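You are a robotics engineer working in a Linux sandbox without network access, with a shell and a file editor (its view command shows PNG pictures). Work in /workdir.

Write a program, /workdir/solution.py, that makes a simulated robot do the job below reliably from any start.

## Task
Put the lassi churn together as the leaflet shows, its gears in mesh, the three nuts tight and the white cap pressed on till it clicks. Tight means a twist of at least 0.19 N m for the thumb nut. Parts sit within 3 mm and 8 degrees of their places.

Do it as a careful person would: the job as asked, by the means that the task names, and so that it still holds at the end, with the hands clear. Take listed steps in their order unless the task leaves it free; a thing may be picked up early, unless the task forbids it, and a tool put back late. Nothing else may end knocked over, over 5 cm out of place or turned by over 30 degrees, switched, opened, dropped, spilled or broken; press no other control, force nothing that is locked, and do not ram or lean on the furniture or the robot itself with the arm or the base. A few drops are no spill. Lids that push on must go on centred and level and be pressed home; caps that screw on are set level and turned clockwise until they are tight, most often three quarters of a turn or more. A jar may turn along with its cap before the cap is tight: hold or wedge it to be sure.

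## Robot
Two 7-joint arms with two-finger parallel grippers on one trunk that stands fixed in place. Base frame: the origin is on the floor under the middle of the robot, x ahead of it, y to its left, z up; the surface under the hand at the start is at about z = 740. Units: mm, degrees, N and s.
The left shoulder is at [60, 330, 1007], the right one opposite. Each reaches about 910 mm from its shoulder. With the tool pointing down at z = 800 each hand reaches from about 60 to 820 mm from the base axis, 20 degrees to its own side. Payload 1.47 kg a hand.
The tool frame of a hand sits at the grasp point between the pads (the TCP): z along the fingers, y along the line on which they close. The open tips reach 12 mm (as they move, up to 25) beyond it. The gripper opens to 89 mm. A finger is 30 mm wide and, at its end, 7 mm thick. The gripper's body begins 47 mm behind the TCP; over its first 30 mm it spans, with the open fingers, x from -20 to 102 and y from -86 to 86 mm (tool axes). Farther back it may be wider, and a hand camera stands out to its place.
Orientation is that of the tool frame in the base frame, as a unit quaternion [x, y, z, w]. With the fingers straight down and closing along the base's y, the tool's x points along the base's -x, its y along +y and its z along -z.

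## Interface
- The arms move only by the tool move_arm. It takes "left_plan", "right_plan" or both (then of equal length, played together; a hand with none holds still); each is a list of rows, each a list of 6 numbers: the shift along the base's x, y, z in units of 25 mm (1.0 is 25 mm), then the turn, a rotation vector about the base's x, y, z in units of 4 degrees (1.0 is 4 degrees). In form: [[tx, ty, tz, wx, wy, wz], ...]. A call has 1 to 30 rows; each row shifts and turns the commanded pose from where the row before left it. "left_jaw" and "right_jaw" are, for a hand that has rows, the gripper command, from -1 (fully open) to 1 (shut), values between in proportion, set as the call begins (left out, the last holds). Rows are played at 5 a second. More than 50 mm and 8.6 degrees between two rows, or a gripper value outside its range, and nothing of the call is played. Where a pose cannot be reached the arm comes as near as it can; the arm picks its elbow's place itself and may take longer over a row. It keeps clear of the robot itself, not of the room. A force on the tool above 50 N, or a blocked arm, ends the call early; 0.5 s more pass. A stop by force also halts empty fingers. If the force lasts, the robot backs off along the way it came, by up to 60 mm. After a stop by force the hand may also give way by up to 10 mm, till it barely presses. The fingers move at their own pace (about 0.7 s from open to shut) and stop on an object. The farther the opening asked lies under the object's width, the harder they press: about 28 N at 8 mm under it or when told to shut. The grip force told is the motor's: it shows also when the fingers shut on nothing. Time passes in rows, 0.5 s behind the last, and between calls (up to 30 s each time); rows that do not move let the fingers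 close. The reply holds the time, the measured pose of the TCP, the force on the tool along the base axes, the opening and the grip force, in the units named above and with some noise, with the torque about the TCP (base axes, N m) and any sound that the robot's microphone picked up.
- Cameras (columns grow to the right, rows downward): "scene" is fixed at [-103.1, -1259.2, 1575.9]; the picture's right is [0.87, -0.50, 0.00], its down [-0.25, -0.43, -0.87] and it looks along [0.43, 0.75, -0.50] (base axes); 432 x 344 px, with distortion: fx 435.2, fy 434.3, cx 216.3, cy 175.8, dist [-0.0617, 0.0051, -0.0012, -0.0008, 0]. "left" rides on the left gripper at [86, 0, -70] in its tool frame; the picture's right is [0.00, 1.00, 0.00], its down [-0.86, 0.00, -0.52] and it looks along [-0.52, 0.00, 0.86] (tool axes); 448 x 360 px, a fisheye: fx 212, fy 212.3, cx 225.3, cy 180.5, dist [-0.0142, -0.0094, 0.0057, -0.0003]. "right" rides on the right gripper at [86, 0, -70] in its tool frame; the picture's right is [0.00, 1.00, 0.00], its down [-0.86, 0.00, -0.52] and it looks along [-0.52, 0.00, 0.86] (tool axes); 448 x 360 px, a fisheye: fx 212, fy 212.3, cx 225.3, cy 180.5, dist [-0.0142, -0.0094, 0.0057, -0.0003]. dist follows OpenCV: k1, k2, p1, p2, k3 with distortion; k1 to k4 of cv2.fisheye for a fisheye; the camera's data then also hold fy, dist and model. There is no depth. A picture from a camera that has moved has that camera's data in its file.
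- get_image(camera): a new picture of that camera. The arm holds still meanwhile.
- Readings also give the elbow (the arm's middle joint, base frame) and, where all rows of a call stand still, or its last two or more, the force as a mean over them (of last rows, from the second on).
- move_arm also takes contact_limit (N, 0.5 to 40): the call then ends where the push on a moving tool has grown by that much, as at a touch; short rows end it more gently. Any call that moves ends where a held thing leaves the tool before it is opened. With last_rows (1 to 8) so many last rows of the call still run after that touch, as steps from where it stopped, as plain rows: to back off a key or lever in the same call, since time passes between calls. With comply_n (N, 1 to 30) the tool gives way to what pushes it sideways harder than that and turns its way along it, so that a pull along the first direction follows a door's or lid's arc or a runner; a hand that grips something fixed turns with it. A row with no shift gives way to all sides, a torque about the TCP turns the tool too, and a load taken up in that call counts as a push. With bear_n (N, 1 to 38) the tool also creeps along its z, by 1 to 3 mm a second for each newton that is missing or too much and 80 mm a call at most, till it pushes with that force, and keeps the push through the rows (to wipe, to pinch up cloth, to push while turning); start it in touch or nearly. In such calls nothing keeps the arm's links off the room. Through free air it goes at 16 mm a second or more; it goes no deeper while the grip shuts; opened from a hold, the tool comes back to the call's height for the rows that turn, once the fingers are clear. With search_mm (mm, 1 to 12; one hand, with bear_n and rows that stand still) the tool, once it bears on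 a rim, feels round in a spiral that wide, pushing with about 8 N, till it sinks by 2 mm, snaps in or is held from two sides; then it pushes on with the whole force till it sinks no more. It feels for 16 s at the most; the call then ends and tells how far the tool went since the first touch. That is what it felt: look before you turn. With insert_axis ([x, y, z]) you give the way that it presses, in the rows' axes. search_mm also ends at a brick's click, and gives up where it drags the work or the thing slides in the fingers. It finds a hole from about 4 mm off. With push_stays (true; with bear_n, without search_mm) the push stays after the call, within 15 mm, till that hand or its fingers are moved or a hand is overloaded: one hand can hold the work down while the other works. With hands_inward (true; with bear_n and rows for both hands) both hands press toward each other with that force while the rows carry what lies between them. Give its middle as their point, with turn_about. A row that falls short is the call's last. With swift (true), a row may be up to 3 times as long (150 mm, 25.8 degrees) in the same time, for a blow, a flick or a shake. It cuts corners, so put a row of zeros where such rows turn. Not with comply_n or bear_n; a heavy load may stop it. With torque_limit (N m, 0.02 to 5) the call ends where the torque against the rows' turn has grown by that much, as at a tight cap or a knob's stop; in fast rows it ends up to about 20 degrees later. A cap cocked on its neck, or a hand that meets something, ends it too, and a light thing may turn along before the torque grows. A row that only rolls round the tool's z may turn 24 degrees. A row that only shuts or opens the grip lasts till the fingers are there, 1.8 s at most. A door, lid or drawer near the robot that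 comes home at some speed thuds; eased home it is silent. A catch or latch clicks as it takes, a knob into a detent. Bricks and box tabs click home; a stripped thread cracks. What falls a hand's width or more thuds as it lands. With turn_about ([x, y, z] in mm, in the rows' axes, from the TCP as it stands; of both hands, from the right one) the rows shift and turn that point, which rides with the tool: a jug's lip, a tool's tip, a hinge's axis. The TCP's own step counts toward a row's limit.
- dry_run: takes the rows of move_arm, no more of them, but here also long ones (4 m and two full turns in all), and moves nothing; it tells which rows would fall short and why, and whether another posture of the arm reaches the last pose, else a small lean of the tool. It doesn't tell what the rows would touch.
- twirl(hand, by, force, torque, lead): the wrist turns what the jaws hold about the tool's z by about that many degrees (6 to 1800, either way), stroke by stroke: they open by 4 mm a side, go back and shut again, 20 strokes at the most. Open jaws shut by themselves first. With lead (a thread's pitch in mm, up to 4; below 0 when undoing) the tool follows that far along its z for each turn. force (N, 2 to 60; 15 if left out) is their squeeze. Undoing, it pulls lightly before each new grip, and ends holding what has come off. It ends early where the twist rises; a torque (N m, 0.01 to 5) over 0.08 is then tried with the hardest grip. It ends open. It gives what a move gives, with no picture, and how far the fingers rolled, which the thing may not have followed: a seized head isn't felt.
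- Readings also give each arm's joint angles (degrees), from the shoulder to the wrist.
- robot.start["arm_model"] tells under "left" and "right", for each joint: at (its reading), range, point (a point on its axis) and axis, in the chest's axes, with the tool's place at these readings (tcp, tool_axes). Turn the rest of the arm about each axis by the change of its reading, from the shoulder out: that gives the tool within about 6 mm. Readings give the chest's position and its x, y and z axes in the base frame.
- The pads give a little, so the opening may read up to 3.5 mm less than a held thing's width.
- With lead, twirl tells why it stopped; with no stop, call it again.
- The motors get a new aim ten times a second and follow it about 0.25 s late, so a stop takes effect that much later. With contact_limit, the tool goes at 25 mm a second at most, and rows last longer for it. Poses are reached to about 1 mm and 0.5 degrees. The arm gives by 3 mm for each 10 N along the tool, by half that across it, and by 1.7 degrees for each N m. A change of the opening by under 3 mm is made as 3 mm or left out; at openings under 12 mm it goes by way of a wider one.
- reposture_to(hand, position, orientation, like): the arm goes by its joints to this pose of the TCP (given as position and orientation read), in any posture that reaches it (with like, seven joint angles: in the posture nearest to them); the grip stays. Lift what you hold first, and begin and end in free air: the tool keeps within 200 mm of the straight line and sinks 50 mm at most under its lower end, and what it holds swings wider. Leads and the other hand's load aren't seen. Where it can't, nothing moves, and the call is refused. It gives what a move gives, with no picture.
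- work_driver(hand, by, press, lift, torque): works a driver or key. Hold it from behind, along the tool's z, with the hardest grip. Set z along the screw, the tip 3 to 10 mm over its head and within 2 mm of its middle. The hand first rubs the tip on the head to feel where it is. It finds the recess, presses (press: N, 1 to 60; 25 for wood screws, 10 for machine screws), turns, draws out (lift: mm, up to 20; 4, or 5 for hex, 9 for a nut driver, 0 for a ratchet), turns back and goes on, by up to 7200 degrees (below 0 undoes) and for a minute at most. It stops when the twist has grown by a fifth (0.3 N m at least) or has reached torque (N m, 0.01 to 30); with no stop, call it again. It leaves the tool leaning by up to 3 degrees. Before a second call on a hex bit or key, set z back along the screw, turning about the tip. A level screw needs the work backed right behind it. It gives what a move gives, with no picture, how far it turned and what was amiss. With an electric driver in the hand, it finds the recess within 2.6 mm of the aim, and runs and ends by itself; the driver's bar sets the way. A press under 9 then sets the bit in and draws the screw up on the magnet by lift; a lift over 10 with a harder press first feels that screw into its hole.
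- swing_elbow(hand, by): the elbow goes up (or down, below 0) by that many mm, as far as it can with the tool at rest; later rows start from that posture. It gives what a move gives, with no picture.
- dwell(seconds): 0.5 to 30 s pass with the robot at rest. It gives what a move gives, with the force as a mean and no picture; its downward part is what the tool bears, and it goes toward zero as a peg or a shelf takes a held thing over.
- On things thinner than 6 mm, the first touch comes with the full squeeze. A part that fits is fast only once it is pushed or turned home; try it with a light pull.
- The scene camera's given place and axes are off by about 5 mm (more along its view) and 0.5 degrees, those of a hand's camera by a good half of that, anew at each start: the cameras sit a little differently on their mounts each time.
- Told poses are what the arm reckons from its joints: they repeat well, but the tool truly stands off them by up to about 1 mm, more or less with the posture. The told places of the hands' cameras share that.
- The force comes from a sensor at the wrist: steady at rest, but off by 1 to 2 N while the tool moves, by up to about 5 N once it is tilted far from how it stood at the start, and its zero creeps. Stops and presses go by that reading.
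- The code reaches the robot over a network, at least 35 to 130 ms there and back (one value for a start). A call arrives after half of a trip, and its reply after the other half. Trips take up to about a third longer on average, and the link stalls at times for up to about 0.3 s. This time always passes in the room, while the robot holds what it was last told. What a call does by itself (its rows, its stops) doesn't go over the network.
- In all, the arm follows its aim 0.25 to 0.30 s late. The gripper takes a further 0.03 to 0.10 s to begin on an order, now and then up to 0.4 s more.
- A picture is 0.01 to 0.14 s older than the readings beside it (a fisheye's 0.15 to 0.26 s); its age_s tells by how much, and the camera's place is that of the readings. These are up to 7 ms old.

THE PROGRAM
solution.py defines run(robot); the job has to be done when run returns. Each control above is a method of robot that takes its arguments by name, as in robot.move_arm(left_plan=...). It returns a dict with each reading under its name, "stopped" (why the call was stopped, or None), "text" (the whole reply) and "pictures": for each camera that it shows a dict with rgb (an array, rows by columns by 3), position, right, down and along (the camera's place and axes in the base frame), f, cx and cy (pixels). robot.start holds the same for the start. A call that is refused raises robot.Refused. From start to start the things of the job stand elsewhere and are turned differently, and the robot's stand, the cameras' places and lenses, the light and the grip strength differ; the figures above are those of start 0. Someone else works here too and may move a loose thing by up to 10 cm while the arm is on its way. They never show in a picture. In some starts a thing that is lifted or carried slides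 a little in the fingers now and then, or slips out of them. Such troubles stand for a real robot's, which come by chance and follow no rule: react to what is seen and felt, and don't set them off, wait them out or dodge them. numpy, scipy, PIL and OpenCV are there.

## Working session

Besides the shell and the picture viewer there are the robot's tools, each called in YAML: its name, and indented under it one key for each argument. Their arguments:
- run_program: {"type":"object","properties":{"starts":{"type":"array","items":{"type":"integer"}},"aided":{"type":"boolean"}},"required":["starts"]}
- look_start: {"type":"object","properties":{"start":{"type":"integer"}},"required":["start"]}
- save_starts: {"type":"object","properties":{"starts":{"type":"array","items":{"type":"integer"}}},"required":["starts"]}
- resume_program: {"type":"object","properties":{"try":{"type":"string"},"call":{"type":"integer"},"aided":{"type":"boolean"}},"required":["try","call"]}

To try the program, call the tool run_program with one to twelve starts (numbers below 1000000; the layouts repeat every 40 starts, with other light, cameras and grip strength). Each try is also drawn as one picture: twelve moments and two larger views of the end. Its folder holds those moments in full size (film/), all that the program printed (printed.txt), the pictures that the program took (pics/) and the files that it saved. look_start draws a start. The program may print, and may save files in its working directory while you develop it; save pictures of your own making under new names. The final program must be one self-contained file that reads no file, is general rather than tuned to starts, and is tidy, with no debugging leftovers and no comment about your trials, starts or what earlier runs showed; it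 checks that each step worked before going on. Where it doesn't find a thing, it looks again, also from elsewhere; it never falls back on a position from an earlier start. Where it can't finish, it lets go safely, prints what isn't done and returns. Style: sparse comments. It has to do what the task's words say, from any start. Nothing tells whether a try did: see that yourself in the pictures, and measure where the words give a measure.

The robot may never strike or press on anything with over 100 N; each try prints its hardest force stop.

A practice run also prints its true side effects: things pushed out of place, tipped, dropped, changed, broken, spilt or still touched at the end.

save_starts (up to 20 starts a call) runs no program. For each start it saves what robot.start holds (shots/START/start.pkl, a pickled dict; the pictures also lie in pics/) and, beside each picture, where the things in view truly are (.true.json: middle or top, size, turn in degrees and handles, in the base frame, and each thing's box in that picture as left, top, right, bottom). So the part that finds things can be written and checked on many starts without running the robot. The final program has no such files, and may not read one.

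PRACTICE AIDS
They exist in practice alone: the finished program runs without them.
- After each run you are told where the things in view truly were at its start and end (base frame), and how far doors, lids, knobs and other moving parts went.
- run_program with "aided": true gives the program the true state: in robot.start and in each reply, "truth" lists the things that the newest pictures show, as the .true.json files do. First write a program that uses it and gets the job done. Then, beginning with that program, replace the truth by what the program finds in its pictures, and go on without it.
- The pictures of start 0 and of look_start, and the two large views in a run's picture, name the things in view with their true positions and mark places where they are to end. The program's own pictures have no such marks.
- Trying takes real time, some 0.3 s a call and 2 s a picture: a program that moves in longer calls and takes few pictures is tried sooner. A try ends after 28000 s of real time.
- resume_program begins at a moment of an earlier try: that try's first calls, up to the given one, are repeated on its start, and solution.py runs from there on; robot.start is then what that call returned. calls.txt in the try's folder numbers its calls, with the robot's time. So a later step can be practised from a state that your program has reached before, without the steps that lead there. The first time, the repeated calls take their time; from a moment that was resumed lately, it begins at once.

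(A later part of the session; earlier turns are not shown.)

```bash
cd /workdir && cat src/d_view.py src/e_find.py
```

```text
# ---------------------------------------------------------------- the hand's shape

# Stretches of an open finger's outline as its camera sees it: from, to, outward.
FINGER_OUTLINE = [((-14, 44.3, -30), (-14, 44.3, 5), (0, -1, 0)), ((-10, 44.5, 10.6), (10, 44.5, 10.6), (0, 0, 1.5)),
                  ((15, 47.5, 10.9), (15, 51, 10.9), (0, 0, 1.4)), ((15, 52.2, 0), (15, 52.2, 8), (0, 1, 0))]


def tip_reach(opening):
    """How far the finger tips stand beyond the TCP."""
    return np.sqrt(55.0 ** 2 - (opening / 2 - 9) ** 2) - 30.0


def finger_boxes(opening):
    tip, inner = tip_reach(opening), opening / 2
    boxes = []
    for thick, start, end in (8, tip - 10, tip), (11, tip - 26, tip - 10), (15, tip - 42, tip - 26), (30, -47, tip - 42):
        boxes.append(((-15, inner, start), (15, inner + thick, end)))
        boxes.append(((-15, -inner - thick, start), (15, -inner, end)))
    return np.array(boxes, float)


def body_boxes(opening):
    """The fingers' links, the body, the wrist, and the camera with its arm and its plug."""
    half = 56 + 0.35 * opening
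    return np.array([((-8, -half, -77), (8, -16, -33)), ((-8, 16, -77), (8, half, -33)), ((-23, -55, -77), (28, 55, -47)),
                     ((-36, -55, -150), (38, 55, -77)), ((-48, -48, -290), (48, 48, -150)), ((68, -22, -95), (104, 22, -58)),
                     ((38, -12, -135), (85, 12, -85)), ((-66, -25, -130), (-36, 25, -82))], float)


def screening_boxes(opening):
    """What of the hand may stand in its camera's view."""
    return np.r_[finger_boxes(opening), body_boxes(opening)[:3] + [[-11, 0, 0], [11, 0, 0]]]


# ---------------------------------------------------------------- pictures

TABLE, BOARD = 740.0, 750.0
# Mean and spread of lightness, warmth and redness, all measured from the table's own.
COLOURS = {
    'table': ((0, 0, 0), (0.17, 0.04, 0.014)), 'wood': ((-0.15, 0.53, 0), (0.2, 0.08, 0.02)),
    'white': ((0.2, 0.04, 0.04), (0.25, 0.05, 0.015)), 'cream': ((0.15, 0.11, 0.03), (0.22, 0.035, 0.014)),
    'steel': ((-0.35, 0, 0.025), (0.25, 0.05, 0.018)), 'black': ((-1.3, 0.12, 0.04), (0.35, 0.16, 0.04)),
    'brown': ((-0.65, 0.68, 0.1), (0.35, 0.13, 0.03)), 'orange': ((-0.6, 1.25, 0.09), (0.4, 0.25, 0.07)),
    'brass': ((-0.6, 1.1, -0.23), (0.5, 0.28, 0.1)), 'red': ((-0.6, 0.85, 0.58), (0.4, 0.25, 0.2)),
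    'green': ((-0.6, -0.1, -0.6), (0.4, 0.17, 0.22)), 'blue': ((-0.6, -0.85, 0), (0.4, 0.3, 0.07)),
    'blend': ((-0.2, 0.27, 0.005), (0.3, 0.12, 0.025)), 'glass': ((-0.15, -0.08, 0.025), (0.22, 0.05, 0.018)),
}


def shades(rgb):
    r, g, b = np.moveaxis(np.log(cv2.GaussianBlur(rgb, (0, 0), 0.6) + 6), 2, 0)
    return np.dstack([(r + g + b) / 3, 0.905 * r - 0.015 * g - 0.89 * b, 0.66 * r - 1.12 * g + 0.46 * b])


def likeness(values, mean, spread):
    return (1 + np.square((values - np.float32(mean)) / np.float32(spread)).sum(axis=-1) / 12) ** -7.5


class Camera:
    """What is learnt about one camera: how it really sits on its mount, and its colour cast."""

    def __init__(self):
        self.mount = np.eye(4)
        self.cast = np.zeros(3, np.float32)


class View:
    """One fisheye picture, taken with the hand at pose `hand`, its fingers `opening` apart and perhaps a part in them."""

    def __init__(self, picture, camera, hand, opening, held=None):
        self.camera, self.hand, self.opening, self.held = camera, hand, opening, held
        self.told = shift(*picture['position'])
        axes = np.array([picture['right'], picture['down'], picture['along']]).T
        self.told[:3, :3] = Rotation.from_matrix(axes).as_matrix()
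        self.focal = np.array([picture['f'], picture['fy']])
        self.centre = np.array([picture['cx'], picture['cy']])
        self.lens = np.r_[picture['dist'][3::-1], 1.0]
        self.rgb = cv2.GaussianBlur(np.asarray(picture['rgb'], np.float32), (0, 0), 0.6)
        r, g, b = np.moveaxis(np.log(self.rgb + 40), 2, 0)
        self.tones = np.dstack([(r + g + b) / 3, r - g, (r + g) / 2 - b])

    @property
    def pose(self):
        return self.told @ self.camera.mount

    def moved(self, hand, opening, held=None):
        """This view as if the hand stood elsewhere."""
        view = copy.copy(self)
        view.told, view.hand, view.opening, view.held = hand @ inverse(self.hand) @ self.told, hand, opening, held
        return view

    def to_pixels(self, local):
        side = np.hypot(local[..., 0], local[..., 1]) + 1e-9
        angle = np.minimum(np.arctan2(side, local[..., 2]), 1.6)
        return local[..., :2] * (angle * np.polyval(self.lens, angle ** 2) / side)[..., None] * self.focal + self.centre

    def project(self, points):
        return self.to_pixels(apply(inverse(self.pose), points))

    def rays(self, pixels):
        flat = (np.asarray(pixels, float) - self.centre) / self.focal
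        angle = seen = np.linalg.norm(flat, axis=-1, keepdims=True) + 1e-9
        for _ in range(5):
            angle = seen / np.polyval(self.lens, angle ** 2)
        return np.concatenate([flat / seen * np.sin(angle), np.cos(angle)], axis=-1) @ self.pose[:3, :3].T

    def on_plane(self, pixels, z):
        eye, rays = self.pose[:3, 3], self.rays(pixels)
        return eye + rays * (z - eye[2]) / np.minimum(rays[..., 2:], -1e-3)

    def clear(self):
        """1 where the picture shows the room, 0 where it shows the hand or nothing."""
        clear = np.zeros(self.rgb.shape[:2], np.float32)
        cv2.circle(clear[2:-2, 2:-2], np.int32(self.centre - 2), int(1.03 * self.focal[0]), 1, -1)
        lattice = np.array(list(itertools.product(np.linspace(0, 1, 5), repeat=3)))
        for low, high in screening_boxes(self.opening):
            cv2.fillConvexPoly(clear, cv2.convexHull(np.int32(self.project(apply(self.hand, low + lattice * (high - low))))), 0)
        if self.held:
            cv2.fillConvexPoly(clear, cv2.convexHull(np.int32(self.project(apply(self.hand @ self.held.pose, self.held.shape.hull)))), 0)
        return cv2.erode(clear, np.ones((5, 5)))

    def masks(self):
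        """For each colour, how likely each pixel is to have it."""
        values = shades(self.rgb) - self.camera.cast
        table, wood = (likeness(values[..., 1:], *np.array(COLOURS[c])[:, 1:]) * self.clear for c in ('table', 'wood'))
        light = values[..., 0] + 0.15 * (wood > table)
        usual = np.median(light[self.clear > 0])
        weight = (table + wood) * (light > usual - 0.7)
        excess, total = (cv2.GaussianBlur(np.float32(a), (0, 0), 14) for a in (weight * (light - usual), weight))
        values[..., 0] -= usual + excess / (total + 0.03)
        odds = {name: likeness(values, mean, spread) / np.float32(np.prod(spread) ** 0.7) for name, (mean, spread) in COLOURS.items()}
        total = sum(odds.values()) + 1e-9
        return {name: value / total for name, value in odds.items()}

    def creases(self):
        """For eight directions, how near each pixel lies to an edge that runs that way."""
        down, right = np.gradient(self.tones, axis=(0, 1))
        layers = []
        for x, y, _ in polar(np.arange(0, 180, 22.5)):
            across, along = (np.linalg.norm(slope, axis=2) for slope in (x * down - y * right, x * right + y * down))
            beside = np.maximum(*[ndimage.shift(across, (side * x, -side * y), order=1) for side in (-1, 1)])
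            crest = (across >= beside) * (across > 2 * along) * across ** 2 / (across ** 2 + 0.025 ** 2)
            layers.append(np.minimum(3 * cv2.GaussianBlur(crest * self.clear, (0, 0), 1.2), 1))
        return np.array(layers, np.float32)

    def mask(self, colour):
        return sum(self.masks[name] for name in colour.split())

    def shows(self, points, others=(), margin=1.0):
        """Which points are in the picture and hidden neither by the hand nor by the other parts."""
        pixels = self.project(points)
        seen = (pixels > 3).all(axis=1) & (pixels < np.array(self.rgb.shape[1::-1]) - 4).all(axis=1)
        seen &= np.linalg.norm((pixels - self.centre) / self.focal, axis=1) < 1.03
        to_hand = inverse(self.hand)
        eye = apply(to_hand, self.pose[:3, 3])
        rays = apply(to_hand, points) - eye
        for low, high in screening_boxes(self.opening):
            near, far = box_span(eye, rays, low - margin, high + margin)
            seen &= (near > far) | (near > 1) | (far < 0)
        if self.held:
            others = [*others, Part(self.held.kind, self.hand @ self.held.pose)]
        for other in others:
            back = inverse(other.pose)
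            seen[seen] = ~other.shape.hit(apply(back, self.pose[:3, 3]), apply(back, points[seen]))
        return seen


def sample(image, pixels):
    return cv2.remap(image, pixels.astype(np.float32), None, cv2.INTER_CUBIC, borderMode=cv2.BORDER_REPLICATE)


def learn_colours(views):
    """Finds the camera's colour cast from the wooden boards."""
    values = np.vstack([shades(v.rgb)[v.clear > 0][::7, 1:] for v in views]) - COLOURS['wood'][0][1:]
    cast = np.array([0.0, -0.05])
    for width in 0.2, 0.12, 0.1, 0.1:
        cast = np.median(np.vstack([values[np.linalg.norm(values - cast, axis=1) < width], cast]), axis=0)
    views[0].camera.cast[1:] = cast


class Chart:
    """A level grid of square cells, onto which pictures are laid."""

    def __init__(self, low, high, cell):
        self.low, self.cell = np.array(low[:2], float), cell
        self.places = np.dstack(np.mgrid[low[0]:high[0]:cell, low[1]:high[1]:cell]).astype(float)

    def at(self, layer, points):
        index = np.clip(np.int32((points[..., :2] - self.low) / self.cell + 0.5), 0, np.array(layer.shape[:2]) - 1)
        return layer[index[..., 0], index[..., 1]]

    def holds(self, point, margin):
        return box_distance(point[:2], self.low, self.places[-1, -1]) < -margin

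    def lay(self, views, z, images):
        """The mean of the views' images on the plane at height z, and how well each cell is seen."""
        points = lifted(self.places.reshape(-1, 2), z).reshape(*self.places.shape[:2], 3)
        total, weights = 0, 1e-6
        for view in views:
            pixels, sight = np.float32(view.project(points)), unit(view.pose[:3, 3] - points)[..., 2]
            weight = cv2.remap(view.clear, pixels, None, cv2.INTER_NEAREST) * np.float32(np.maximum(sight - 0.35, 0) ** 2)
            total = total + weight * np.array([cv2.remap(image, pixels, None, cv2.INTER_LINEAR) for image in images(view)])
            weights = weights + weight
        return total / weights, weights


# ---------------------------------------------------------------- fitting models to pictures

class Outline:
    """The edges of a shape that one view can see, to be matched with those in its picture."""

    def __init__(self, shape, pose, view, colour=None, others=()):
        points, directions, sides = shape.edges(apply(inverse(pose), view.pose[:3, 3]))
        seen = view.shows(apply(pose, points), others)
        self.points, self.directions, self.sides = points[seen], directions[seen], sides[seen]
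        self.share = seen.mean() if len(seen) else 0.0
        self.view = view
        self.mask = view.mask(colour) if colour else None

    def match(self, pose, reach):
        """Looks across each edge for the picture's edge, `reach` mm to either side."""
        view = self.view
        to_camera = inverse(view.pose) @ pose
        local = apply(to_camera, self.points)
        pixels = view.to_pixels(local)
        along = unit(view.to_pixels(apply(to_camera, self.points + 0.1 * self.directions)) - pixels)
        self.normals = along[:, ::-1] * [-1, 1]
        self.spread = max(1.0, reach * view.focal[0] / np.linalg.norm(local, axis=1).mean())
        offsets = np.arange(-np.ceil(4 * self.spread) - 2, np.ceil(4 * self.spread) + 2.5) / 2
        grid = pixels[:, None] + offsets[:, None] * self.normals[:, None]
        profile = (sample(view.tones, grid - 0.6 * along[:, None]) + sample(view.tones, grid + 0.6 * along[:, None])) / 2
        slope = np.linalg.norm(profile[:, 2:] - profile[:, :-2], axis=2)
        merit = slope ** 2 / (slope ** 2 + 0.03 ** 2) * (0.6 + 0.4 * slope / (slope + 0.1))
        if self.mask is not None:
            step = 1.5 * self.sides[:, None, None] * self.normals[:, None]
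            drop = np.clip(sample(self.mask, grid - step) - sample(self.mask, grid + step), -0.2, 0.8)
            merit *= np.where(self.sides[:, None] == 0, 0.7, 0.3 + drop[:, 1:-1])
        before, here, after = slope[:, :-2], slope[:, 1:-1], slope[:, 2:]
        peak = (here >= before) & (here > after)
        place = offsets[2:-2] + 0.25 * (after - before) / np.maximum(2 * here - before - after, 1e-6) * peak
        merit = merit[:, 1:-1] * peak
        best = np.arange(len(pixels)), np.argmax(merit * np.exp(-0.5 * (place / self.spread) ** 2), axis=1)
        self.merit = merit[best]
        self.targets = pixels + place[best][:, None] * self.normals

    def misses(self, pose):
        return ((self.targets - self.view.project(apply(pose, self.points))) * self.normals).sum(axis=1)

    def equations(self, pose):
        """Weighted misses, and their slopes for nudges of the part and of the camera on its mount."""
        view, camera = self.view, self.view.pose
        world = apply(pose, self.points)
        local = apply(inverse(camera), world)
        pixels = view.to_pixels(local[:, None] + np.r_[np.zeros((1, 3)), 0.01 * np.eye(3)])
        miss = ((self.targets - pixels[:, 0]) * self.normals).sum(axis=1)
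        slope = ((pixels[:, 1:] - pixels[:, :1]) * self.normals[:, None]).sum(axis=2) / 0.01
        in_world = slope @ camera[:3, :3].T
        weight = np.sqrt(self.merit / (1 + (miss / (0.7 * self.spread)) ** 2)) / self.spread
        slopes = np.c_[in_world, np.radians(np.cross(world - pose[:3, 3], in_world)), -slope, -np.radians(np.cross(local, slope))]
        return slopes * weight[:, None], miss * weight

    def agreement(self, pose):
        self.match(pose, 0.5)
        return self.merit * np.exp(-0.5 * (self.misses(pose) / (0.8 * self.spread)) ** 2)


def fit(shape, pose, views, slack, colour=None, others=(), reaches=(3, 1.5, 0.7), expected=None):
    """Refines a pose, kept near `expected` within the six deviations `slack`. Returns it and how well it agrees."""
    expected = pose if expected is None else expected
    stiffness = np.diag(1 / np.square(slack))
    outlines = []
    for reach in reaches:
        outlines = [o for o in (Outline(shape, pose, v, colour, others) for v in views) if len(o.points) > 10]
        for _ in range(3):
            normal, pull = stiffness.copy(), stiffness @ between(pose, expected)
            for outline in outlines:
                outline.match(pose, reach)
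                slopes, miss = outline.equations(pose)
                normal += slopes[:, :6].T @ slopes[:, :6]
                pull += slopes[:, :6].T @ miss
            pose = nudged(pose, np.linalg.solve(normal, pull))
< truncated lines 285-324 >
...  found.append((float(best[cell]), shift(*chart.places[cell]) @ turn(z=yaws[np.argmax([s[cell] for s in scores])])))
        best[np.linalg.norm(chart.places - chart.places[cell], axis=2) < 1.7 * np.linalg.norm(outline, axis=1).mean()] = -1
    return found


def spots(kind, chart, views, heights, bare):
    """Patches like this part's with bare ground around them, as (score, point), the best first."""
    found = []
    for z in heights:
        (layer,), _ = chart.lay(views, z, lambda view: [view.mask(PAINT[kind])])
        if kind == 'crank':
            patches = stencil(chart, layer, block(84, 16, 0, 0).outline, np.arange(0, 180, 12), 4)
        else:
            patches = stencil(chart, layer * (bare > 0.2), disc(PATCH[kind], 0, 0).outline, [0], 12, contrast=1.5)
        for score, pose in patches:
            point = apply(pose, z * UP)
            found.append((score * min(1, chart.at(bare, point) / 0.55) * (1.6 if kind == 'star' else 1), point))
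    found.sort(key=lambda spot: -spot[0])
    return [(score, point) for k, (score, point) in enumerate(found)
            if score > 0.12 and all(apart(point, other) > 1.5 * PATCH.get(kind, 25) for _, other in found[:k])]


def patch_rays(kind, view, point):
    """Sight lines near a point that show the part's colour, and how surely they do."""
    weights = view.mask(TINT[kind]) * view.clear
    pixels = np.argwhere(weights > 0.35)
    rays = view.rays(pixels[:, ::-1])
    near = np.linalg.norm(np.cross(rays, point - view.pose[:3, 3]), axis=1) < SHAPES[kind].radius + 5
    return rays[near], weights[tuple(pixels[near].T)]


def middle_of_patch(kind, views, point):
    """Where the sight lines through the middles of the part's patches meet."""
    for _ in range(3):
        normal, pull = 0.004 * np.eye(3), 0.004 * point
        for view in views:
            rays, weights = patch_rays(kind, view, point)
            if len(rays):
                eye, ray = view.pose[:3, 3], unit(weights @ rays)
                normal += np.eye(3) - np.outer(ray, ray)
                pull += eye - ray * (ray @ eye)
        point = np.linalg.solve(normal, pull)
    return point


def guesses(kind, views, middle):
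    """Poses whose silhouettes are centred on a point, those first that stay within the patches and fill them."""
    poses, shape = np.array(list(attitudes(kind))), SHAPES[kind]
    points = np.einsum('kij,nj->kni', poses[:, :3, :3], shape.bulk - shape.middle)
    normal, pull = 0.05 * np.eye(3), np.zeros((len(poses), 3))
    for view in views:
        across = np.linalg.svd((middle - view.pose[:3, 3])[None])[2][1:]
        cells = np.sort(np.round(points @ across.T / 4) @ [1, 1j], axis=1)
        first = np.diff(cells, axis=1, prepend=1e3) != 0
        centre = 4 * (cells * first).sum(axis=1) / first.sum(axis=1)
        normal += across.T @ across
        pull += np.c_[centre.real, centre.imag] @ across
    places = middle - pull @ np.linalg.inv(normal)
    poses[:, :3, 3], points = places - poses[:, :3, :3] @ shape.middle, points[:, :150] + places[:, None]
    scores = np.zeros(len(poses))
    for view in views:
        pixels, rays = np.float32(view.project(points)), patch_rays(kind, view, middle)[0]
        scale = view.focal[0] / np.linalg.norm(middle - view.pose[:3, 3])
        scores += sample(cv2.GaussianBlur(view.mask(TINT[kind]), (0, 0), 1.5 * scale), pixels).mean(axis=1)
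        marks = np.float32(view.project(np.random.default_rng(0).permutation(rays)[:50]))
        for mark in marks:
            scores += np.exp(-np.square(pixels - mark).sum(axis=2).min(axis=1) / (4 * scale) ** 2) / len(marks)
    return poses[np.argsort(-scores)]


def overlap(kind, pose, view):
    """How well the part's silhouette and its patch of colour coincide, from 0 to 1."""
    shape, eye, back = SHAPES[kind], view.pose[:3, 3], inverse(pose)
    middle = apply(pose, shape.middle)
    size = 1.2 * shape.radius * view.focal[0] / np.linalg.norm(middle - eye)
    pixels = view.project(middle) + size * np.dstack(np.mgrid[-1:1:36j, -1:1:36j])
    covered = shape.hit(apply(back, eye), apply(back, eye + view.rays(pixels).reshape(-1, 3)), True).reshape(36, 36)
    clear, mask = (np.clip(sample(image, pixels), 0, 1) for image in (view.clear, view.mask(TINT[kind])))
    return (clear * covered * mask).sum() / ((clear * np.maximum(covered, mask)).sum() + 1)


def attitudes(kind):
    """Ways in which a part may be lying."""
    period, step = (360 / TEETH[kind], 90 / TEETH[kind]) if kind in TEETH else (PERIOD.get(kind, 1), 12)
    tilts = (0, 14, 28) if kind == 'star' else (0, 20, 38, 58, 90) if kind in REVERSIBLE else (0, 18, 36, 58, 90, 118, 150, 180)
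    for tilt in tilts:
        for way in np.arange(0, 360, 360 if tilt % 180 == 0 else 45 if tilt < 25 else 24):
            for yaw in np.arange(0, period, step):
                yield turn(*polar(way, tilt)) @ turn(z=yaw)


def reversed_pose(kind, pose):
    return pose @ shift(z=2 * SHAPES[kind].middle[2]) @ turn(x=180)


def best_of(trials):
    return max(trials, key=lambda trial: trial[1])


def refit(part, views, slack, others=(), spread=2.0):
    """The pose, near the one expected, at which a part agrees best with the views, and how well it does."""
    starts = [shift(*step) @ part.pose for step in np.r_[np.zeros((1, 3)), polar(np.arange(0, 360, 90), spread)]]
    colour = None if part.kind in (*WHITE, 'deck') else part.colour
    return best_of(fit(part.shape, start, views, slack, colour, others, (2, 1, 0.5), part.pose) for start in starts)


def evidence(shape, pose, views, colour, others=()):
    """How well a silhouette agrees with the views, and how many inner edges the shape explains."""
    outlines = [o for o in (Outline(shape, pose, view, colour, others) for view in views) if len(o.points) > 10]
    if not outlines:
        return 0.0
    agreement, inner = np.concatenate([o.agreement(pose) for o in outlines]), np.concatenate([o.sides == 0 for o in outlines])
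    return float((agreement - 0.17 * inner).sum() / ((~inner).sum() + 5))


def squared(kind, pose, views, turns, others=()):
    """The pose turned by that one of the turns at which the faint edges of the part's square show best."""
    slips = np.array(list(itertools.product(np.arange(-1.5, 1.6, 0.5), repeat=2)))[:, None]

    def contrast(trial, view):
        outline = Outline(SHAPES[kind], trial, view, None, others)
        on_square = abs(abs(outline.points[:, :2]).max(axis=1) - 4.2) < 0.3
        points, directions = outline.points[on_square], outline.directions[on_square]
        if len(points) < 10:
            return 0.0
        pixels = view.project(apply(trial, points))
        across = unit(view.project(apply(trial, points + 0.1 * directions)) - pixels)[:, ::-1] * [-0.8, 0.8]
        slopes = sample(view.tones, pixels + across + slips) - sample(view.tones, pixels - across + slips)
        edge = np.unique(np.cross(points, directions).round(1) + 0.0, axis=0, return_inverse=True)[1].ravel()
        return sum(np.linalg.norm(slopes[:, edge == k].sum(axis=1), axis=1) for k in set(edge)).max() / np.sqrt(len(points))

    return max((pose @ turn(z=angle) for angle in turns), key=lambda trial: sum(contrast(trial, view) for view in views))


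def recognise(kind, views, point, ground):
    """The pose of a part that lies near a point, and how well it agrees with the views; ground gives heights."""
    shape, colour = SHAPES[kind], None if kind in WHITE else TINT[kind]
    middle = middle_of_patch(kind, views, point)
    poses = guesses(kind, views, middle)

    def settled(pose, slack, reaches):
        pose, _ = fit(shape, pose, views, slack, colour, reaches=reaches)
        filled = np.mean([overlap(kind, pose, view) for view in views])
        score = evidence(shape, pose, views, colour)
        score = score + 0.5 * filled if colour else score * shape.girth / 11 + 2 * min(filled, 0.25) - 0.2
        cloud = apply(pose, shape.cloud)
        afloat = max((cloud[:, 2] - ground(cloud, 3)).min(), (ground(cloud, -3) - cloud[:, 2]).max())
        return pose, score - 0.015 * np.clip(afloat - 2, 0, 12)

    def polished(starts, slack):
        reaches = (5, 2.5, 1.2) if shape.radius > 40 else (2.5, 1.2)
        trials = sorted((settled(pose, slack, reaches) for pose in starts), key=lambda trial: -trial[1])
        return best_of(settled(pose, slack, (1.2, 0.6)) for pose, _ in trials[:3])

    flat = [shift(z=z - apply(pose, shape.cloud)[:, 2].min()) @ pose for sense in (1, -1)
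            for pose in poses[sense * poses[:, 2, 2] > 0.999][:4] for z in {float(ground(middle, grow)) for grow in (-4, 4)}]
    leaning = polished(poses[:30], (4, 4, 4, 15, 15, 15))
    for _ in range(2):
        about = leaning[0] @ shift(*shape.solids[0].middle)
        starts = [about @ flip @ turn(*lean) @ inverse(about) @ leaning[0]
                  for flip in (turn(), turn(x=180)) for lean in np.r_[np.zeros((1, 3)), polar(np.arange(0, 360, 60), 14)]]
        leaning = best_of([leaning, polished(starts, (4, 4, 4, 15, 15, 15))])
    pose, score = polished(flat + [level(leaning[0])], (4, 4, 1, 0.1, 0.1, 8))
    sink = min((ground(middle, grow) - apply(pose, shape.cloud)[:, 2].min() for grow in (-4, 4)), key=abs)
    pose, score = best_of([(shift(z=sink * (abs(sink) < 3.5)) @ pose, score + 0.03 + 0.6 / shape.radius), leaning])
    if kind in ('small gear', 'large gear'):
        pose = squared(kind, pose, views, np.arange(0, 180, 360 / TEETH[kind]))
    return reversed_pose(kind, pose) if kind in REVERSIBLE and pose[2, 2] < 0 else pose, score


def edge_scores(shape, pose, places, views, others):
    """For a shape in this attitude on each of some neighbouring places, how much of its outline lies along edges."""
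    total, count, typical = np.zeros(len(places)), 5, shift(*places.mean(axis=0)) @ pose
    for view in views:
        outline = Outline(shape, typical, view, None, others)
        points, directions = outline.points[::3], outline.directions[::3]
        run = view.project(apply(typical, points + directions)) - view.project(apply(typical, points))
        pixels = view.project(places[:, None] + apply(pose, np.r_[shape.bulk[:10], points]))
        x, y = np.moveaxis(np.int32(np.clip(pixels + 0.5, 0, np.array(view.rgb.shape[1::-1]) - 1)), 2, 0)
        edges = view.creases[np.int32(np.round(bearing(run.T) / 22.5)) % 8, y[:, 10:], x[:, 10:]].sum(axis=1)
        total += edges * (1 - view.masks['wood'][y[:, :10], x[:, :10]].mean(axis=1))
        count += len(points) / np.sqrt(outline.share + 1e-3)
    return total / count


def scan(kind, views, places, others):
    """Finds a grey part that lies on one of these places by its edges; returns its pose and how well it agrees."""
    shape, found, trials = SHAPES[kind], [], [(np.eye(4), 0.0)]
    if kind == 'shaft':
        poses = [turn(z=yaw) @ turn(y=LYING_SHAFT) for yaw in range(0, 180, 6)]
    else:
        poses = [turn()] + [turn(z=yaw) @ turn(y=90) for yaw in range(0, 180, 15)]
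    poses = [shift(*-apply(pose, shape.middle)[:2], -apply(pose, shape.hull)[:, 2].min()) @ pose for pose in poses]
    tiles = np.floor(places[:, :2] / 50) @ [1, 1j]
    for tile in (places[tiles == number] for number in np.unique(tiles)):
        near = facing(views, tile.mean(axis=0), 3)
        for pose in poses:
            scores = edge_scores(shape, pose, tile, near, others)
            found.append((scores.max(), tile[np.argmax(scores)], pose, near))
    for _, place, pose, near in sorted(found, key=lambda entry: -entry[0])[:24]:
        for yaw, slide in itertools.product((0, 180), (-8, 0, 8)) if kind == 'shaft' else [(0, 0)]:
            trial, _ = fit(shape, shift(*place) @ turn(z=yaw) @ pose @ shift(z=slide), near, (4, 4, 1, 1.5, 1.5, 5), None, others)
            bulk = apply(trial, shape.bulk[:60])
            grey = [(view.shows(bulk, others) * sample(view.mask(GREY), view.project(bulk[None]))).mean() for view in near]
            trials.append((trial, evidence(shape, trial, near, None, others) * np.clip(sum(sorted(grey)[-2:]) / 1.2, 0, 1)))
    return best_of(trials)


def find_plate(kind, chart, views, allowed, z):
    """The pose of the deck or the cover, and how well it agrees with the views."""
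    def looks(view):
        return [view.mask(PAINT[kind])] if kind == 'deck' else [view.mask('glass steel white'), view.mask('glass steel white blend')]

    shape, trials = SHAPES[kind], []
    for layer in np.float32(chart.lay(views, z, looks)[0] * allowed(chart.places)):
        starts = [stencil(chart, layer, shape.solids[0].outline, np.arange(first, first + 60, 5))[0] for first in range(0, 360, 60)]
        for _, start in sorted(starts, key=lambda found: -found[0])[:3]:
            near = facing(views, apply(start, z * UP), 3)
            pose, _ = fit(shape, shift(z=z) @ start, near, (6, 6, 5, 5, 5, 5), PAINT.get(kind), reaches=(7, 4, 2))
            trials.append(fit(shape, pose, near, (4, 4, 4, 5, 5, 3), reaches=(3, 1.5, 0.7)))
    return best_of(trials)


def find_pot(chart, views, allowed):
    """The pose of the open pot, and how well it agrees with the views."""
    shape, slack = SHAPES['pot'], (8, 8, 0.5, 0.1, 0.1, 5)

    def edginess(view):
        slope = np.hypot(*np.gradient(view.tones[..., 0]))
        return [slope / (slope + 0.03), view.mask('steel glass black')]

    (edges, steel), _ = chart.lay(views, TABLE + RIM, edginess)
    radius = np.hypot(*np.mgrid[-48:49, -48:49]) * chart.cell
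    rim, beside, within = (zone / zone.sum() for zone in (abs(radius - 80) < 3, abs(abs(radius - 80) - 10) < 4, radius < 76))
    scores = cv2.filter2D(edges, -1, rim - beside) + 0.15 * cv2.filter2D(steel, -1, within) - ~allowed(chart.places)
    pose = shift(*chart.places[np.unravel_index(np.argmax(scores), scores.shape)], TABLE)
    views = facing(views, apply(pose, RIM * UP), 3)
    pose, _ = fit(shape, pose, views, slack, reaches=(6, 3))
    pose, _ = best_of(fit(shape, pose @ turn(z=yaw), views, slack, reaches=(3,)) for yaw in range(0, 180, 4))
    pose, score = fit(shape, pose, views, slack)
    return shift(*pose[:2, 3], TABLE) @ turn(z=yaw_of(pose)), score


def find_boards(chart, views):
    (layer,), _ = chart.lay(views, BOARD, lambda view: [view.mask('wood')])
    found = stencil(chart, layer, block(322, 288, 0, 0).outline, np.arange(-20, 21, 2.0), 2, border=15)
    boards = []
    for kind, (_, pose) in zip(('gear board', 'deck board'), sorted(found, key=lambda f: f[1][1, 3])):
        pose = shift(z=BOARD) @ pose
        pose, _ = fit(SHAPES[kind], pose, facing(views, pose[:3, 3], 4), (5, 5, 0.1, 0.01, 0.01, 2), 'wood', reaches=(5, 2))
        boards.append(Part(kind, pose))
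    return boards


def facing(views, point, count):
    """The views that show a point best."""
    def merit(view):
        eye = view.pose[:3, 3]
        return view.shows(point + polar(np.arange(0, 360, 45), 40)).mean() * (eye[2] - point[2]) / np.linalg.norm(eye - point) ** 3
    return sorted(views, key=merit)[::-1][:count]
```

```bash
cd /workdir && cat src/f_bench.py src/g_arm.py
```

```text
# ---------------------------------------------------------------- the bench

class Bench:
    """What is known of the table and the things on it."""

    def __init__(self, views):
        self.chart = chart = Chart((250, -720), (1100, 760), 2.0)
        self.fine_chart = Chart((250, -720), (1000, 760), 1.0)
        self.loose, self.built = [], []
        self.dismissed = []  # places where a patch of colour turned out not to be the part
        (bare,), seen = chart.lay(views, TABLE + 1, lambda view: [view.mask('table wood blend')])
        seen = seen > 0.003
        rows = (bare * seen).sum(axis=1) / (seen.sum(axis=1) + 1)
        self.front = chart.places[np.argmax(ndimage.minimum_filter1d(rows, 7) > 0.5), 0, 0] - 6
        strange = np.float32((1 - bare) * seen * (chart.places[..., 0] > self.front + 30))
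        (_, self.leaflet), = stencil(chart, strange, block(140, 430, 0, 0, (70, 0)).outline, np.arange(-20, 21, 2.0), border=10)
        self.clutter = np.zeros(bare.shape, bool)
        self.take_stock(views)
        strange = ndimage.binary_closing((strange > 0.55) | ~seen, np.ones((5, 5))) & ~self.covered(chart.places, 45, 60)
        strange &= (self.leaflet_distance(chart.places) > 30) & (self.ground(np.dstack([chart.places, bare]), 5) == TABLE)
        lumps = ndimage.binary_dilation(ndimage.binary_opening(strange, np.ones((31, 31))), iterations=40, mask=strange)
        self.clutter = ndimage.binary_dilation(lumps, iterations=7)
        self.loose = [part for part in self.loose if self.on_table(part.middle)]
        self.track(chart, views)

    def take_stock(self, views):
        """Finds everything anew in views of the whole table."""
        self.boards = find_boards(self.chart, views)
        self.loose = [part for part in self.loose if part.kind not in ('deck', 'cover', 'shaft', *WHITE)]
        if self.fitted('deck'):
            deck = self.fitted('deck')[0]
            pose, score = find_plate('deck', self.chart, views, self.on_table, deck.pose[2, 3])
            if score > 0.3:
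                self.shift_churn(level(pose) @ inverse(level(deck.pose)))
        else:
            pose, score = find_pot(self.chart, views, self.on_table)
            if score < 0.25:
                raise Mishap('the pot is not to be seen')
            if self.built:
                pose = pose @ turn(z=180 * round((yaw_of(self.pot.pose) - yaw_of(pose)) / 180))
                self.shift_churn(pose @ inverse(self.pot.pose))
            else:
                self.built.append(Part('pot', pose))
        for kind, z in ('deck', BOARD + 12), ('cover', BOARD + 6):
            if self.wanted(kind):
                pose, score = find_plate(kind, self.chart, views, lambda p: self.on_table(p) & ~self.covered(p, 4, 60), z)
                if score > 0.28:
                    self.loose.append(Part(kind, pose))
        if self.wanted('shaft'):
            self.suspect('shaft', apply(self.boards[0].pose, HOLDER))
        self.track(self.chart, views)

    def track(self, chart, views):
        """Forgets the small parts that the views no longer show, and notes those that are new."""
        (bare,), seen = chart.lay(views, BOARD, lambda view: [view.mask('table wood blend')])
        open_ground = self.on_table(chart.places) & ~self.covered(chart.places, 3, 60)
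        for kinds in [[kind] for kind in PAINT if kind in PATCH and kind not in WHITE] + [['crank'], WHITE]:
            if not any(map(self.wanted, kinds)):
                continue
            size = int((2 * PATCH.get(kinds[0], 25) + 36) / chart.cell)
            found = spots(kinds[0], chart, views, (TABLE + 8, BOARD + 8), ndimage.uniform_filter(bare, size))
            found = [spot for spot in found if chart.at(open_ground, spot[1])] + self.strays(kinds[0], views)
            found = sorted([spot for spot in found if chart.at(seen, spot[1]) > 0.01], key=lambda spot: -spot[0])
            self.loose = [part for part in self.loose if part.kind not in kinds or not chart.holds(part.middle, 25)
                          or chart.at(seen, part.middle + polar(np.arange(0, 360, 60), 15)).min() < 0.1
                          or any(apart(part.middle, point) < 0.5 * part.shape.radius + 6 for _, point in found)]
            for score, point in found:
                lacking = sum(map(self.wanted, kinds)) > sum(part.kind in kinds for part in self.loose)
                known = [part.middle for part in self.loose if part.shape.radius < 60] + self.dismissed
                if (score > 0.42 or lacking and score > 0.17) and all(apart(point, other) > 15 for other in known):
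                    self.suspect(kinds[0], point - 8 * UP)

    def strays(self, kind, views):
        """Patches of a part that has fallen into the pot, or onto the deck or the cover."""
        found = []
        for base in (self.fitted('deck') or [self.pot]) + [part for part in self.loose if part.kind in ('deck', 'cover')]:
            chart = Chart(base.middle - 110, base.middle + 110, 2.0)
            heights = base.pose[2, 3] + np.array([8, 26] if base in self.built else [8])
            if kind not in WHITE and (base.kind != 'pot' or kind == 'star'):
                found += [(score, point) for score, point in spots(kind, chart, views, heights, np.ones(chart.places.shape[:2]))
                          if apart(point, base.middle) < 95 and all(apart(point, part.middle) > 15 for part in self.fitted(kind))]
        return [(0.4 * min(score, 1), point) for score, point in found]

    def suspect(self, kind, place):
        self.loose.append(Part(kind, shift(*place - SHAPES[kind].middle * [1, 1, 0]), False))

    def remove(self, part):
        """Forgets a part that has been picked up, and what has been fitted after it."""
        if part in self.built:
            del self.built[self.built.index(part):]
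        else:
            self.loose.remove(part)

    def add_to_churn(self, part):
        self.built.append(part)
        self.loose = [other for other in self.loose if self.wanted(other.kind) or other.kind in WHITE]

    def dismiss(self, part):
        self.loose.remove(part)
        self.dismissed.append(part.middle)

    def measure(self, part, views):
        """Measures a loose part and its neighbours in close views; one that is not there is forgotten."""
        middle = part.middle
        for board in self.boards:
            if box_distance(apply(inverse(board.pose), middle), board.shape.low, board.shape.high) < 60:
                board.pose, _ = fit(board.shape, board.pose, views, (2, 2, 0.01, 0.01, 0.01, 0.7), 'wood', reaches=(4, 2, 1))
        if part.kind in ('shaft', 'deck', 'cover'):
            self.measure_large(part, views)
        else:
            self.identify(part, views)
        if part not in self.loose:
            self.track(Chart(middle - 150, middle + 150, 2.0), views)
        for other in list(self.loose):
            if not other.sure and other.kind != 'shaft' and apart(other.middle, middle) < 45 + other.shape.girth:
                self.identify(other, views, keep=True)
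        ranked = self.built + sorted(self.loose, key=lambda other: (other is not part, not other.sure))
        self.loose = [other for other in self.loose if not any(
            first.kind == other.kind and np.linalg.norm(first.middle - other.middle) < 9 for first in ranked[:ranked.index(other)])]

    def identify(self, part, views, keep=False):
        if part.kind == 'sleeve' and self.in_pot(part.middle):
            pose, score = self.scan('sleeve', views, self.pot.middle, 68)
            score, kind = score + 0.1, part.kind
        else:
            kinds = [kind for kind in WHITE if self.wanted(kind)] if part.kind in WHITE else [part.kind]
            pose, score, kind = best_of((*recognise(kind, views, part.middle, self.ground), kind) for kind in kinds)
        if score > 0.6:
            part.become(kind, pose)
        elif not keep:
            self.dismiss(part)

    def scan(self, kind, views, point, reach):
        places = Chart(point - reach, point + reach, 3.0).places
        free = self.on_table(places) & ~self.covered(places, 1, 60) & (self.leaflet_distance(places) > 14)
        places = [place for place in places[free] if apart(place, point) < reach and all(apart(place, other) > 12 for other in self.dismissed)]
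        places = np.reshape(places, (-1, 2))
        return scan(kind, views, lifted(places, self.ground(lifted(places, 0))), self.built)

    def seek_shaft(self, views):
        pose, score = self.scan('shaft', views, (self.boards[0].middle + self.pot.middle) / 2, 380)
        if score > 0.42:
            self.loose.append(Part('shaft', pose))

    def measure_large(self, part, views):
        if part.kind == 'shaft':
            holder = self.boards[0].pose @ shift(*HOLDER)
            pose, score = best_of(refit(Part('shaft', holder @ turn(z=yaw)), views, (3, 3, 0.3, 1, 1, 8), self.boards[:1], 3)
                                  for yaw in range(0, 90, 30))
            pose = squared('shaft', pose, views, np.arange(-44, 45, 2.0), self.boards[:1])
            if score < 0.4:
                lying, agreement = self.scan('shaft', views, part.middle, 50 if part.sure else 150)
                pose, score = best_of([(pose, score), (lying, agreement - 0.2)])
        else:
            pose, score = refit(part, views, (4, 4, 3, 5, 5, 4), spread=4)
            if score < 0.33:
                chart = Chart(part.middle - 200, part.middle + 200, 2.0)
                pose, score = best_of([(pose, score)] + [find_plate(part.kind, chart, views, self.on_table, z)
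                                                         for z in (BOARD + 6, part.pose[2, 3], part.pose[2, 3] + 25)])
        if score > 0.28:
            part.become(part.kind, pose)
        else:
            self.dismiss(part)

    def measure_churn(self, views, shaken=False):
        """Measures what is built so far; tells whether it is still there."""
        base = (self.fitted('deck') or self.built)[0]
        first = self.built.index(base)
        slack, others = (2, 2, 0.7, 0.1, 0.1, 2), self.built[first + 1:] * bool(first)
        pose, score = refit(base, views, slack, others, 3)
        pose, score = best_of([(pose, score + 0.01)] + [fit(base.shape, pose @ turn(z=yaw), views, slack, None, others, (2.5, 1, 0.5))
                                                        for yaw in (-12, -8, -4, 4, 8, 12) if shaken or score < 0.4])
        if score < 0.25:
            return False
        self.shift_churn(shift(z=base.pose[2, 3] - pose[2, 3]) @ level(pose) @ inverse(level(base.pose)))
        last = self.built[-1]
        if last.kind in ('shaft', 'star', 'sleeve'):
            self.built[1].pose, _ = refit(self.built[1], views, (0.5, 0.5, 0.05, 2, 2, 1), [self.pot, *self.built[2:]])
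        elif last.kind in TEETH:
            last.pose, _ = refit(last, views, (1, 1, 0.05, 0.05, 0.05, 4), self.built[first + 1:-1])
        elif not self.wanted('nut') and self.wanted('crank'):
            gear = self.fitted('large gear')[0]
            gear.pose = shift(*apply(base.pose, LARGE_PIN)) @ turn(z=yaw_of(gear.pose))
            gear.pose = squared(gear.kind, gear.pose, views, np.arange(-44, 45, 2.0), self.fitted('cover'))
        return True

    def screens(self, part):
        """The things that may hide some of a loose part."""
        return self.boards[:part.kind == 'shaft'] + self.built[:5] * (part in self.loose)

    def candidates(self, kind, near):
        """The loose parts that may be of this kind, the nearest first."""
        found = [part for part in self.loose if part.kind == kind or not part.sure and {kind, part.kind} <= {*WHITE}]
        return sorted(found, key=lambda part: apart(part.middle, near))

    @property
    def pot(self):
        return self.built[0]

    def fitted(self, kind):
        return [part for part in self.built if part.kind == kind]

    def wanted(self, kind):
        return COUNT.get(kind, 1) - len(self.fitted(kind))

    def shift_churn(self, change):
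        for part in self.built:
            part.pose = change @ part.pose

    def leaflet_distance(self, points, z=TABLE):
        """Level distance from the leaning leaflet, as it stands at height z."""
        local = (points[..., :2] - self.leaflet[:2, 3]) @ self.leaflet[:2, :2]
        return box_distance(local, np.array([0.43 * (z - TABLE), -220]), np.array([400, 220]))

    def on_table(self, points):
        return (points[..., 0] > self.front - 4) & (self.leaflet_distance(points) > 4) & ~self.chart.at(self.clutter, points)

    def in_pot(self, points, grow=0):
        return (np.linalg.norm((points - self.pot.middle)[..., :2], axis=-1) < 78 + grow) & (self.wanted('deck') > 0)

    def covered(self, points, margin, least_radius=0):
        """Which points lie under or by a known thing."""
        heights = paint(self.chart, [part for part in self.built + self.loose if part.shape.radius > least_radius])
        return self.chart.at(ndimage.distance_transform_edt(heights <= TABLE) * self.chart.cell, points) < margin

    def ground(self, points, grow=0):
        """Height of the flat support under points, with the supports' edges moved out by `grow`."""
        height = TABLE + 3 * self.in_pot(points, grow)
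        for board in self.boards:
            inside = abs(apply(inverse(board.pose), points)[..., :2]) < board.shape.high[:2] - 1 + grow
            height = np.where(inside.all(axis=-1), BOARD, height)
        for deck in self.fitted('deck'):
            height = np.where(np.linalg.norm((points - deck.pose[:3, 3])[..., :2], axis=-1) < 86 + grow, deck.pose[2, 3], height)
        return height

    def heights(self, chart, without=()):
        heights = paint(chart, [part for part in self.boards + self.built + self.loose if part not in without])
        local = (chart.places - self.leaflet[:2, 3]) @ self.leaflet[:2, :2]
        leaflet = np.clip((local[..., 0] + 3) / 0.43, 0, 280) * (abs(local[..., 1]) < 222)
        return np.float32(np.maximum(heights, TABLE + np.maximum(leaflet, 45 * self.chart.at(self.clutter, chart.places))))

    def free_spots(self, part, shoulders, shun=None):
        """Roomy flat places for setting a part down within reach of these shoulders, the best first."""
        places, heights = self.chart.places, self.heights(self.chart, [part])
        steps = ndimage.maximum_filter(heights, 3) > ndimage.minimum_filter(heights, 3) + 1
        steps |= (places[..., 0] < self.front + 30) | (abs(places[..., 1] - self.pot.pose[1, 3]) > 440)
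        if shun is not None:
            steps |= shun(places)
        flat, roomy, open_air = (ndimage.distance_transform_edt(~blocked) * self.chart.cell
                                 for blocked in (steps, heights > BOARD + 9, heights > BOARD + 40))
        size = 25 if part.kind == 'shaft' else part.shape.girth
        merit = np.minimum(flat - size, 22) + 0.6 * np.minimum(roomy - size, 55) + 0.3 * np.minimum(open_air, 120)
        merit[flat < size + 5] = -1e4
        for shoulder in shoulders:
            reach = np.linalg.norm(places - shoulder[:2], axis=2)
            merit -= 0.05 * abs(reach - 500) + 1e4 * ((reach > 690) | (reach < 330))
        found = []
        for _ in range(8):
            cell = np.unravel_index(np.argmax(merit), merit.shape)
            if merit[cell] > -1e3:
                found.append(np.r_[places[cell], heights[cell]])
            merit[np.linalg.norm(places - places[cell], axis=2) < 45] = -1e4
        return found


def paint(chart, parts):
    """The heights of these parts over the table."""
    patches = []
    for part in parts:
        for prism in part.shape.solids if part.sure else [disc(part.shape.girth + 4, 0, part.shape.high[2] + 8, part.shape.middle)]:
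            corners = apply(part.pose, np.vstack([lifted(prism.outline, z) for z in (prism.z0, prism.z1)]))
            hull = cv2.convexHull(np.int32((corners[:, :2] - chart.low)[:, ::-1] / chart.cell * 8))
            patches.append((corners[:, 2].max(), hull, part.kind == 'pot' and prism is part.shape.solids[0]))
    heights = np.full(chart.places.shape[:2], TABLE, np.float32)
    for top, hull, hollow in sorted(patches, key=lambda patch: patch[0]):
        cv2.fillConvexPoly(heights, hull, TABLE + 4 if hollow else top, shift=3)
        if hollow:
            cv2.polylines(heights, [hull], True, top, int(4 / chart.cell), shift=3)
    return heights


# ---------------------------------------------------------------- the arms

WRIST = np.array([0, 0, -247.0])


class Mishap(Exception):
    """A step did not work out; it may be tried again."""


class Slip(Mishap):
    """The part has left the fingers."""


def pointing(heading, pitch=0.0):
    """Tool orientation with the fingers down and the camera looking along the heading; pitch lowers the camera."""
    return turn(z=heading) @ turn(y=180 - pitch)


def heading_of(tool):
    return yaw_of(tool @ turn(y=180))


class Arm:
    def __init__(self, robot, side):
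        self.robot, self.side = robot, side
        self.camera = Camera()
        model = robot.start['arm_model'][side]
        chest = shift(*robot.start['chest position'])
        chest[:3, :3] = Rotation.from_matrix(np.transpose(robot.start['chest axes'])).as_matrix()
        self.pivots, self.axes = apply(chest, model['point']), unit(np.array(model['axis']) @ chest[:3, :3].T)
        self.model_joints, self.limits = np.array(model['at']), np.array(model['range'])
        self.model_tool = chest @ shift(*model['tcp'])
        self.model_tool[:3, :3] = chest[:3, :3] @ Rotation.from_matrix(np.transpose(model['tool_axes'])).as_matrix()
        self.shoulder = self.pivots[1]
        self.read(robot.start)
        self.aim = self.pose
        self.held = None  # a part whose pose is given in the tool's frame
        self.grip = self.origin = None  # how and where it was taken
        self.clarity = 0.0  # how well it showed in the fingers then
        self.sight = View(robot.start['pictures'][side], self.camera, self.pose, self.opening)
        outside = np.sign(self.shoulder[1])
        self.rest = shift(330, 520 * outside, 1020) @ pointing(-90 * outside)

    def read(self, reply):
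        side = self.side
        self.pose = shift(*reply[side + '_position'])
        self.pose[:3, :3] = Rotation.from_quat(reply[side + '_orientation']).as_matrix()
        self.force, self.moment = np.array(reply[side + '_contact_force']), np.array(reply[side + '_moment'])
        self.opening, self.joints = reply[side + '_gripper_width'], np.array(reply[side + '_joint angles'])
        self.text, self.stopped = reply['text'], reply['stopped']
        return self.stopped

    def forward(self, joints):
        """Tool pose, and each joint's pivot and axis, at these joint angles."""
        chain, pivots, axes = np.eye(4), [], []
        for pivot, axis, angle in zip(self.pivots, self.axes, joints - self.model_joints):
            pivots.append(apply(chain, pivot))
            axes.append(chain[:3, :3] @ axis)
            link = turn(*axis * angle)
            link[:3, 3] = pivot - link[:3, :3] @ pivot
            chain = chain @ link
        return chain @ self.model_tool, np.array(pivots), np.array(axes)

    def may_reach(self, tools):
        return np.linalg.norm(apply_each(tools, WRIST[None])[..., 0, :] - self.shoulder, axis=-1) < 735

    def posture(self, tool, roll_room=12.0):
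        """Elbow-up joint angles for a tool pose; None if they are near a limit, a stretched arm or a flipped wrist."""
        if not self.may_reach(tool):
            return None
        outward = bearing(apply(tool, WRIST) - self.shoulder)
        sense = np.sign(self.axes[0, 2])
        joints = np.array([sense * outward, 25, 0, 100, 0, 55, sense * (180 - (heading_of(tool) - outward) % 360)])
        for _ in range(16):
            reached, pivots, axes = self.forward(joints)
            error = between(reached, tool) / [5, 5, 5, 1, 1, 1]
            if np.linalg.norm(error) < 0.1:
                joints[6] = wrap(joints[6])
                easy = 20 < joints[3] < 171 and 14 < joints[5] < 160 and abs(joints[4]) < 120
                return joints if easy and abs(joints[6]) < self.limits[6, 1] - roll_room else None
            slopes = np.r_[np.radians(np.cross(axes, reached[:3, 3] - pivots).T) / 5, axes.T]
            slopes[:, 2] = 0
            step = slopes.T @ np.linalg.solve(slopes @ slopes.T + 1e-4 * np.eye(6), error)
            joints = joints + step * min(1, 25 / abs(step).max())
        return None

    def reaches(self, *tools):
        return all(self.posture(tool) is not None for tool in tools)

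    def play(self, steps, opening=None, **options):
        """Runs rows given in mm and degrees; tells why they were stopped, if they were."""
        order = {self.side + '_plan': (np.array(steps, float) / [25, 25, 25, 4, 4, 4]).tolist()}
        if opening is not None:
            order[self.side + '_jaw'] = float(np.clip(1 - opening / 44.5, -1, 1))
        start = self.aim
        self.read(self.robot.move_arm(**order, **options))
        for step in steps:
            self.aim = nudged(self.aim, np.array(step, float))
        if 'bear_n' in options or self.stopped and 'contact_limit' not in options:
            self.aim = self.pose
        elif self.stopped:
            way = between(start, self.aim)
            self.aim = nudged(start, way * (between(start, self.pose) @ way) / (way @ way + 1e-9))
        return self.stopped

    def move(self, *goals, pace=30.0, spin=8.0, rest=0, **options):
        """Goes straight from pose to pose, `pace` mm and `spin` degrees a row at most."""
        steps = []
        for way in map(between, (self.aim, *goals), goals):
            count = int(np.ceil(max(np.linalg.norm(way[:3]) / pace, np.linalg.norm(way[3:]) / spin) - 1e-3))
            steps += [way / max(count, 1)] * count
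        steps += [np.zeros(6)] * max(rest, not steps)
        for first in range(0, len(steps), 30):
            if self.play(steps[first:first + 30], **options):
                break
        return self.stopped

    def rise(self, height, **options):
        return self.move(shift(z=height) @ self.aim, **options)

    def roll(self, angle, spin=23.5, **options):
        """Turns the hand about its own axis; with the fingers down, a positive angle is clockwise."""
        count = int(abs(angle) // spin) + 1
        return self.play([np.r_[0, 0, 0, self.aim[:3, 2] * angle / count]] * count, **options)

    def roll_room(self):
        """The least and the greatest angle by which the hand can roll."""
        sense = np.sign(self.axes[6] @ self.model_tool[:3, 2])
        return np.sort(sense * (self.limits[6] - self.joints[6])) + [18, -18]

    def swing(self, goal):
        """Goes to a pose by the joints, ending elbow up."""
        joints = self.posture(goal, roll_room=3)
        if joints is None:
            raise Mishap(f'the {self.side} arm cannot reach {goal[:3, 3].round()}')
        try:
            self.read(self.robot.reposture_to(hand=self.side, position=goal[:3, 3].tolist(), like=joints.tolist(),
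                                              orientation=Rotation.from_matrix(goal[:3, :3]).as_quat().tolist()))
        except self.robot.Refused:
            return self.move(goal)
        self.aim = self.pose if self.stopped else goal
        return self.stopped

    def set_fingers(self, opening):
        self.play(np.zeros((4, 6)), opening)

    def look(self):
        self.play(np.zeros((1, 6)))
        picture = self.robot.get_image(camera=self.side)['pictures'][self.side]
        return View(picture, self.camera, self.pose, self.opening, self.held)
```

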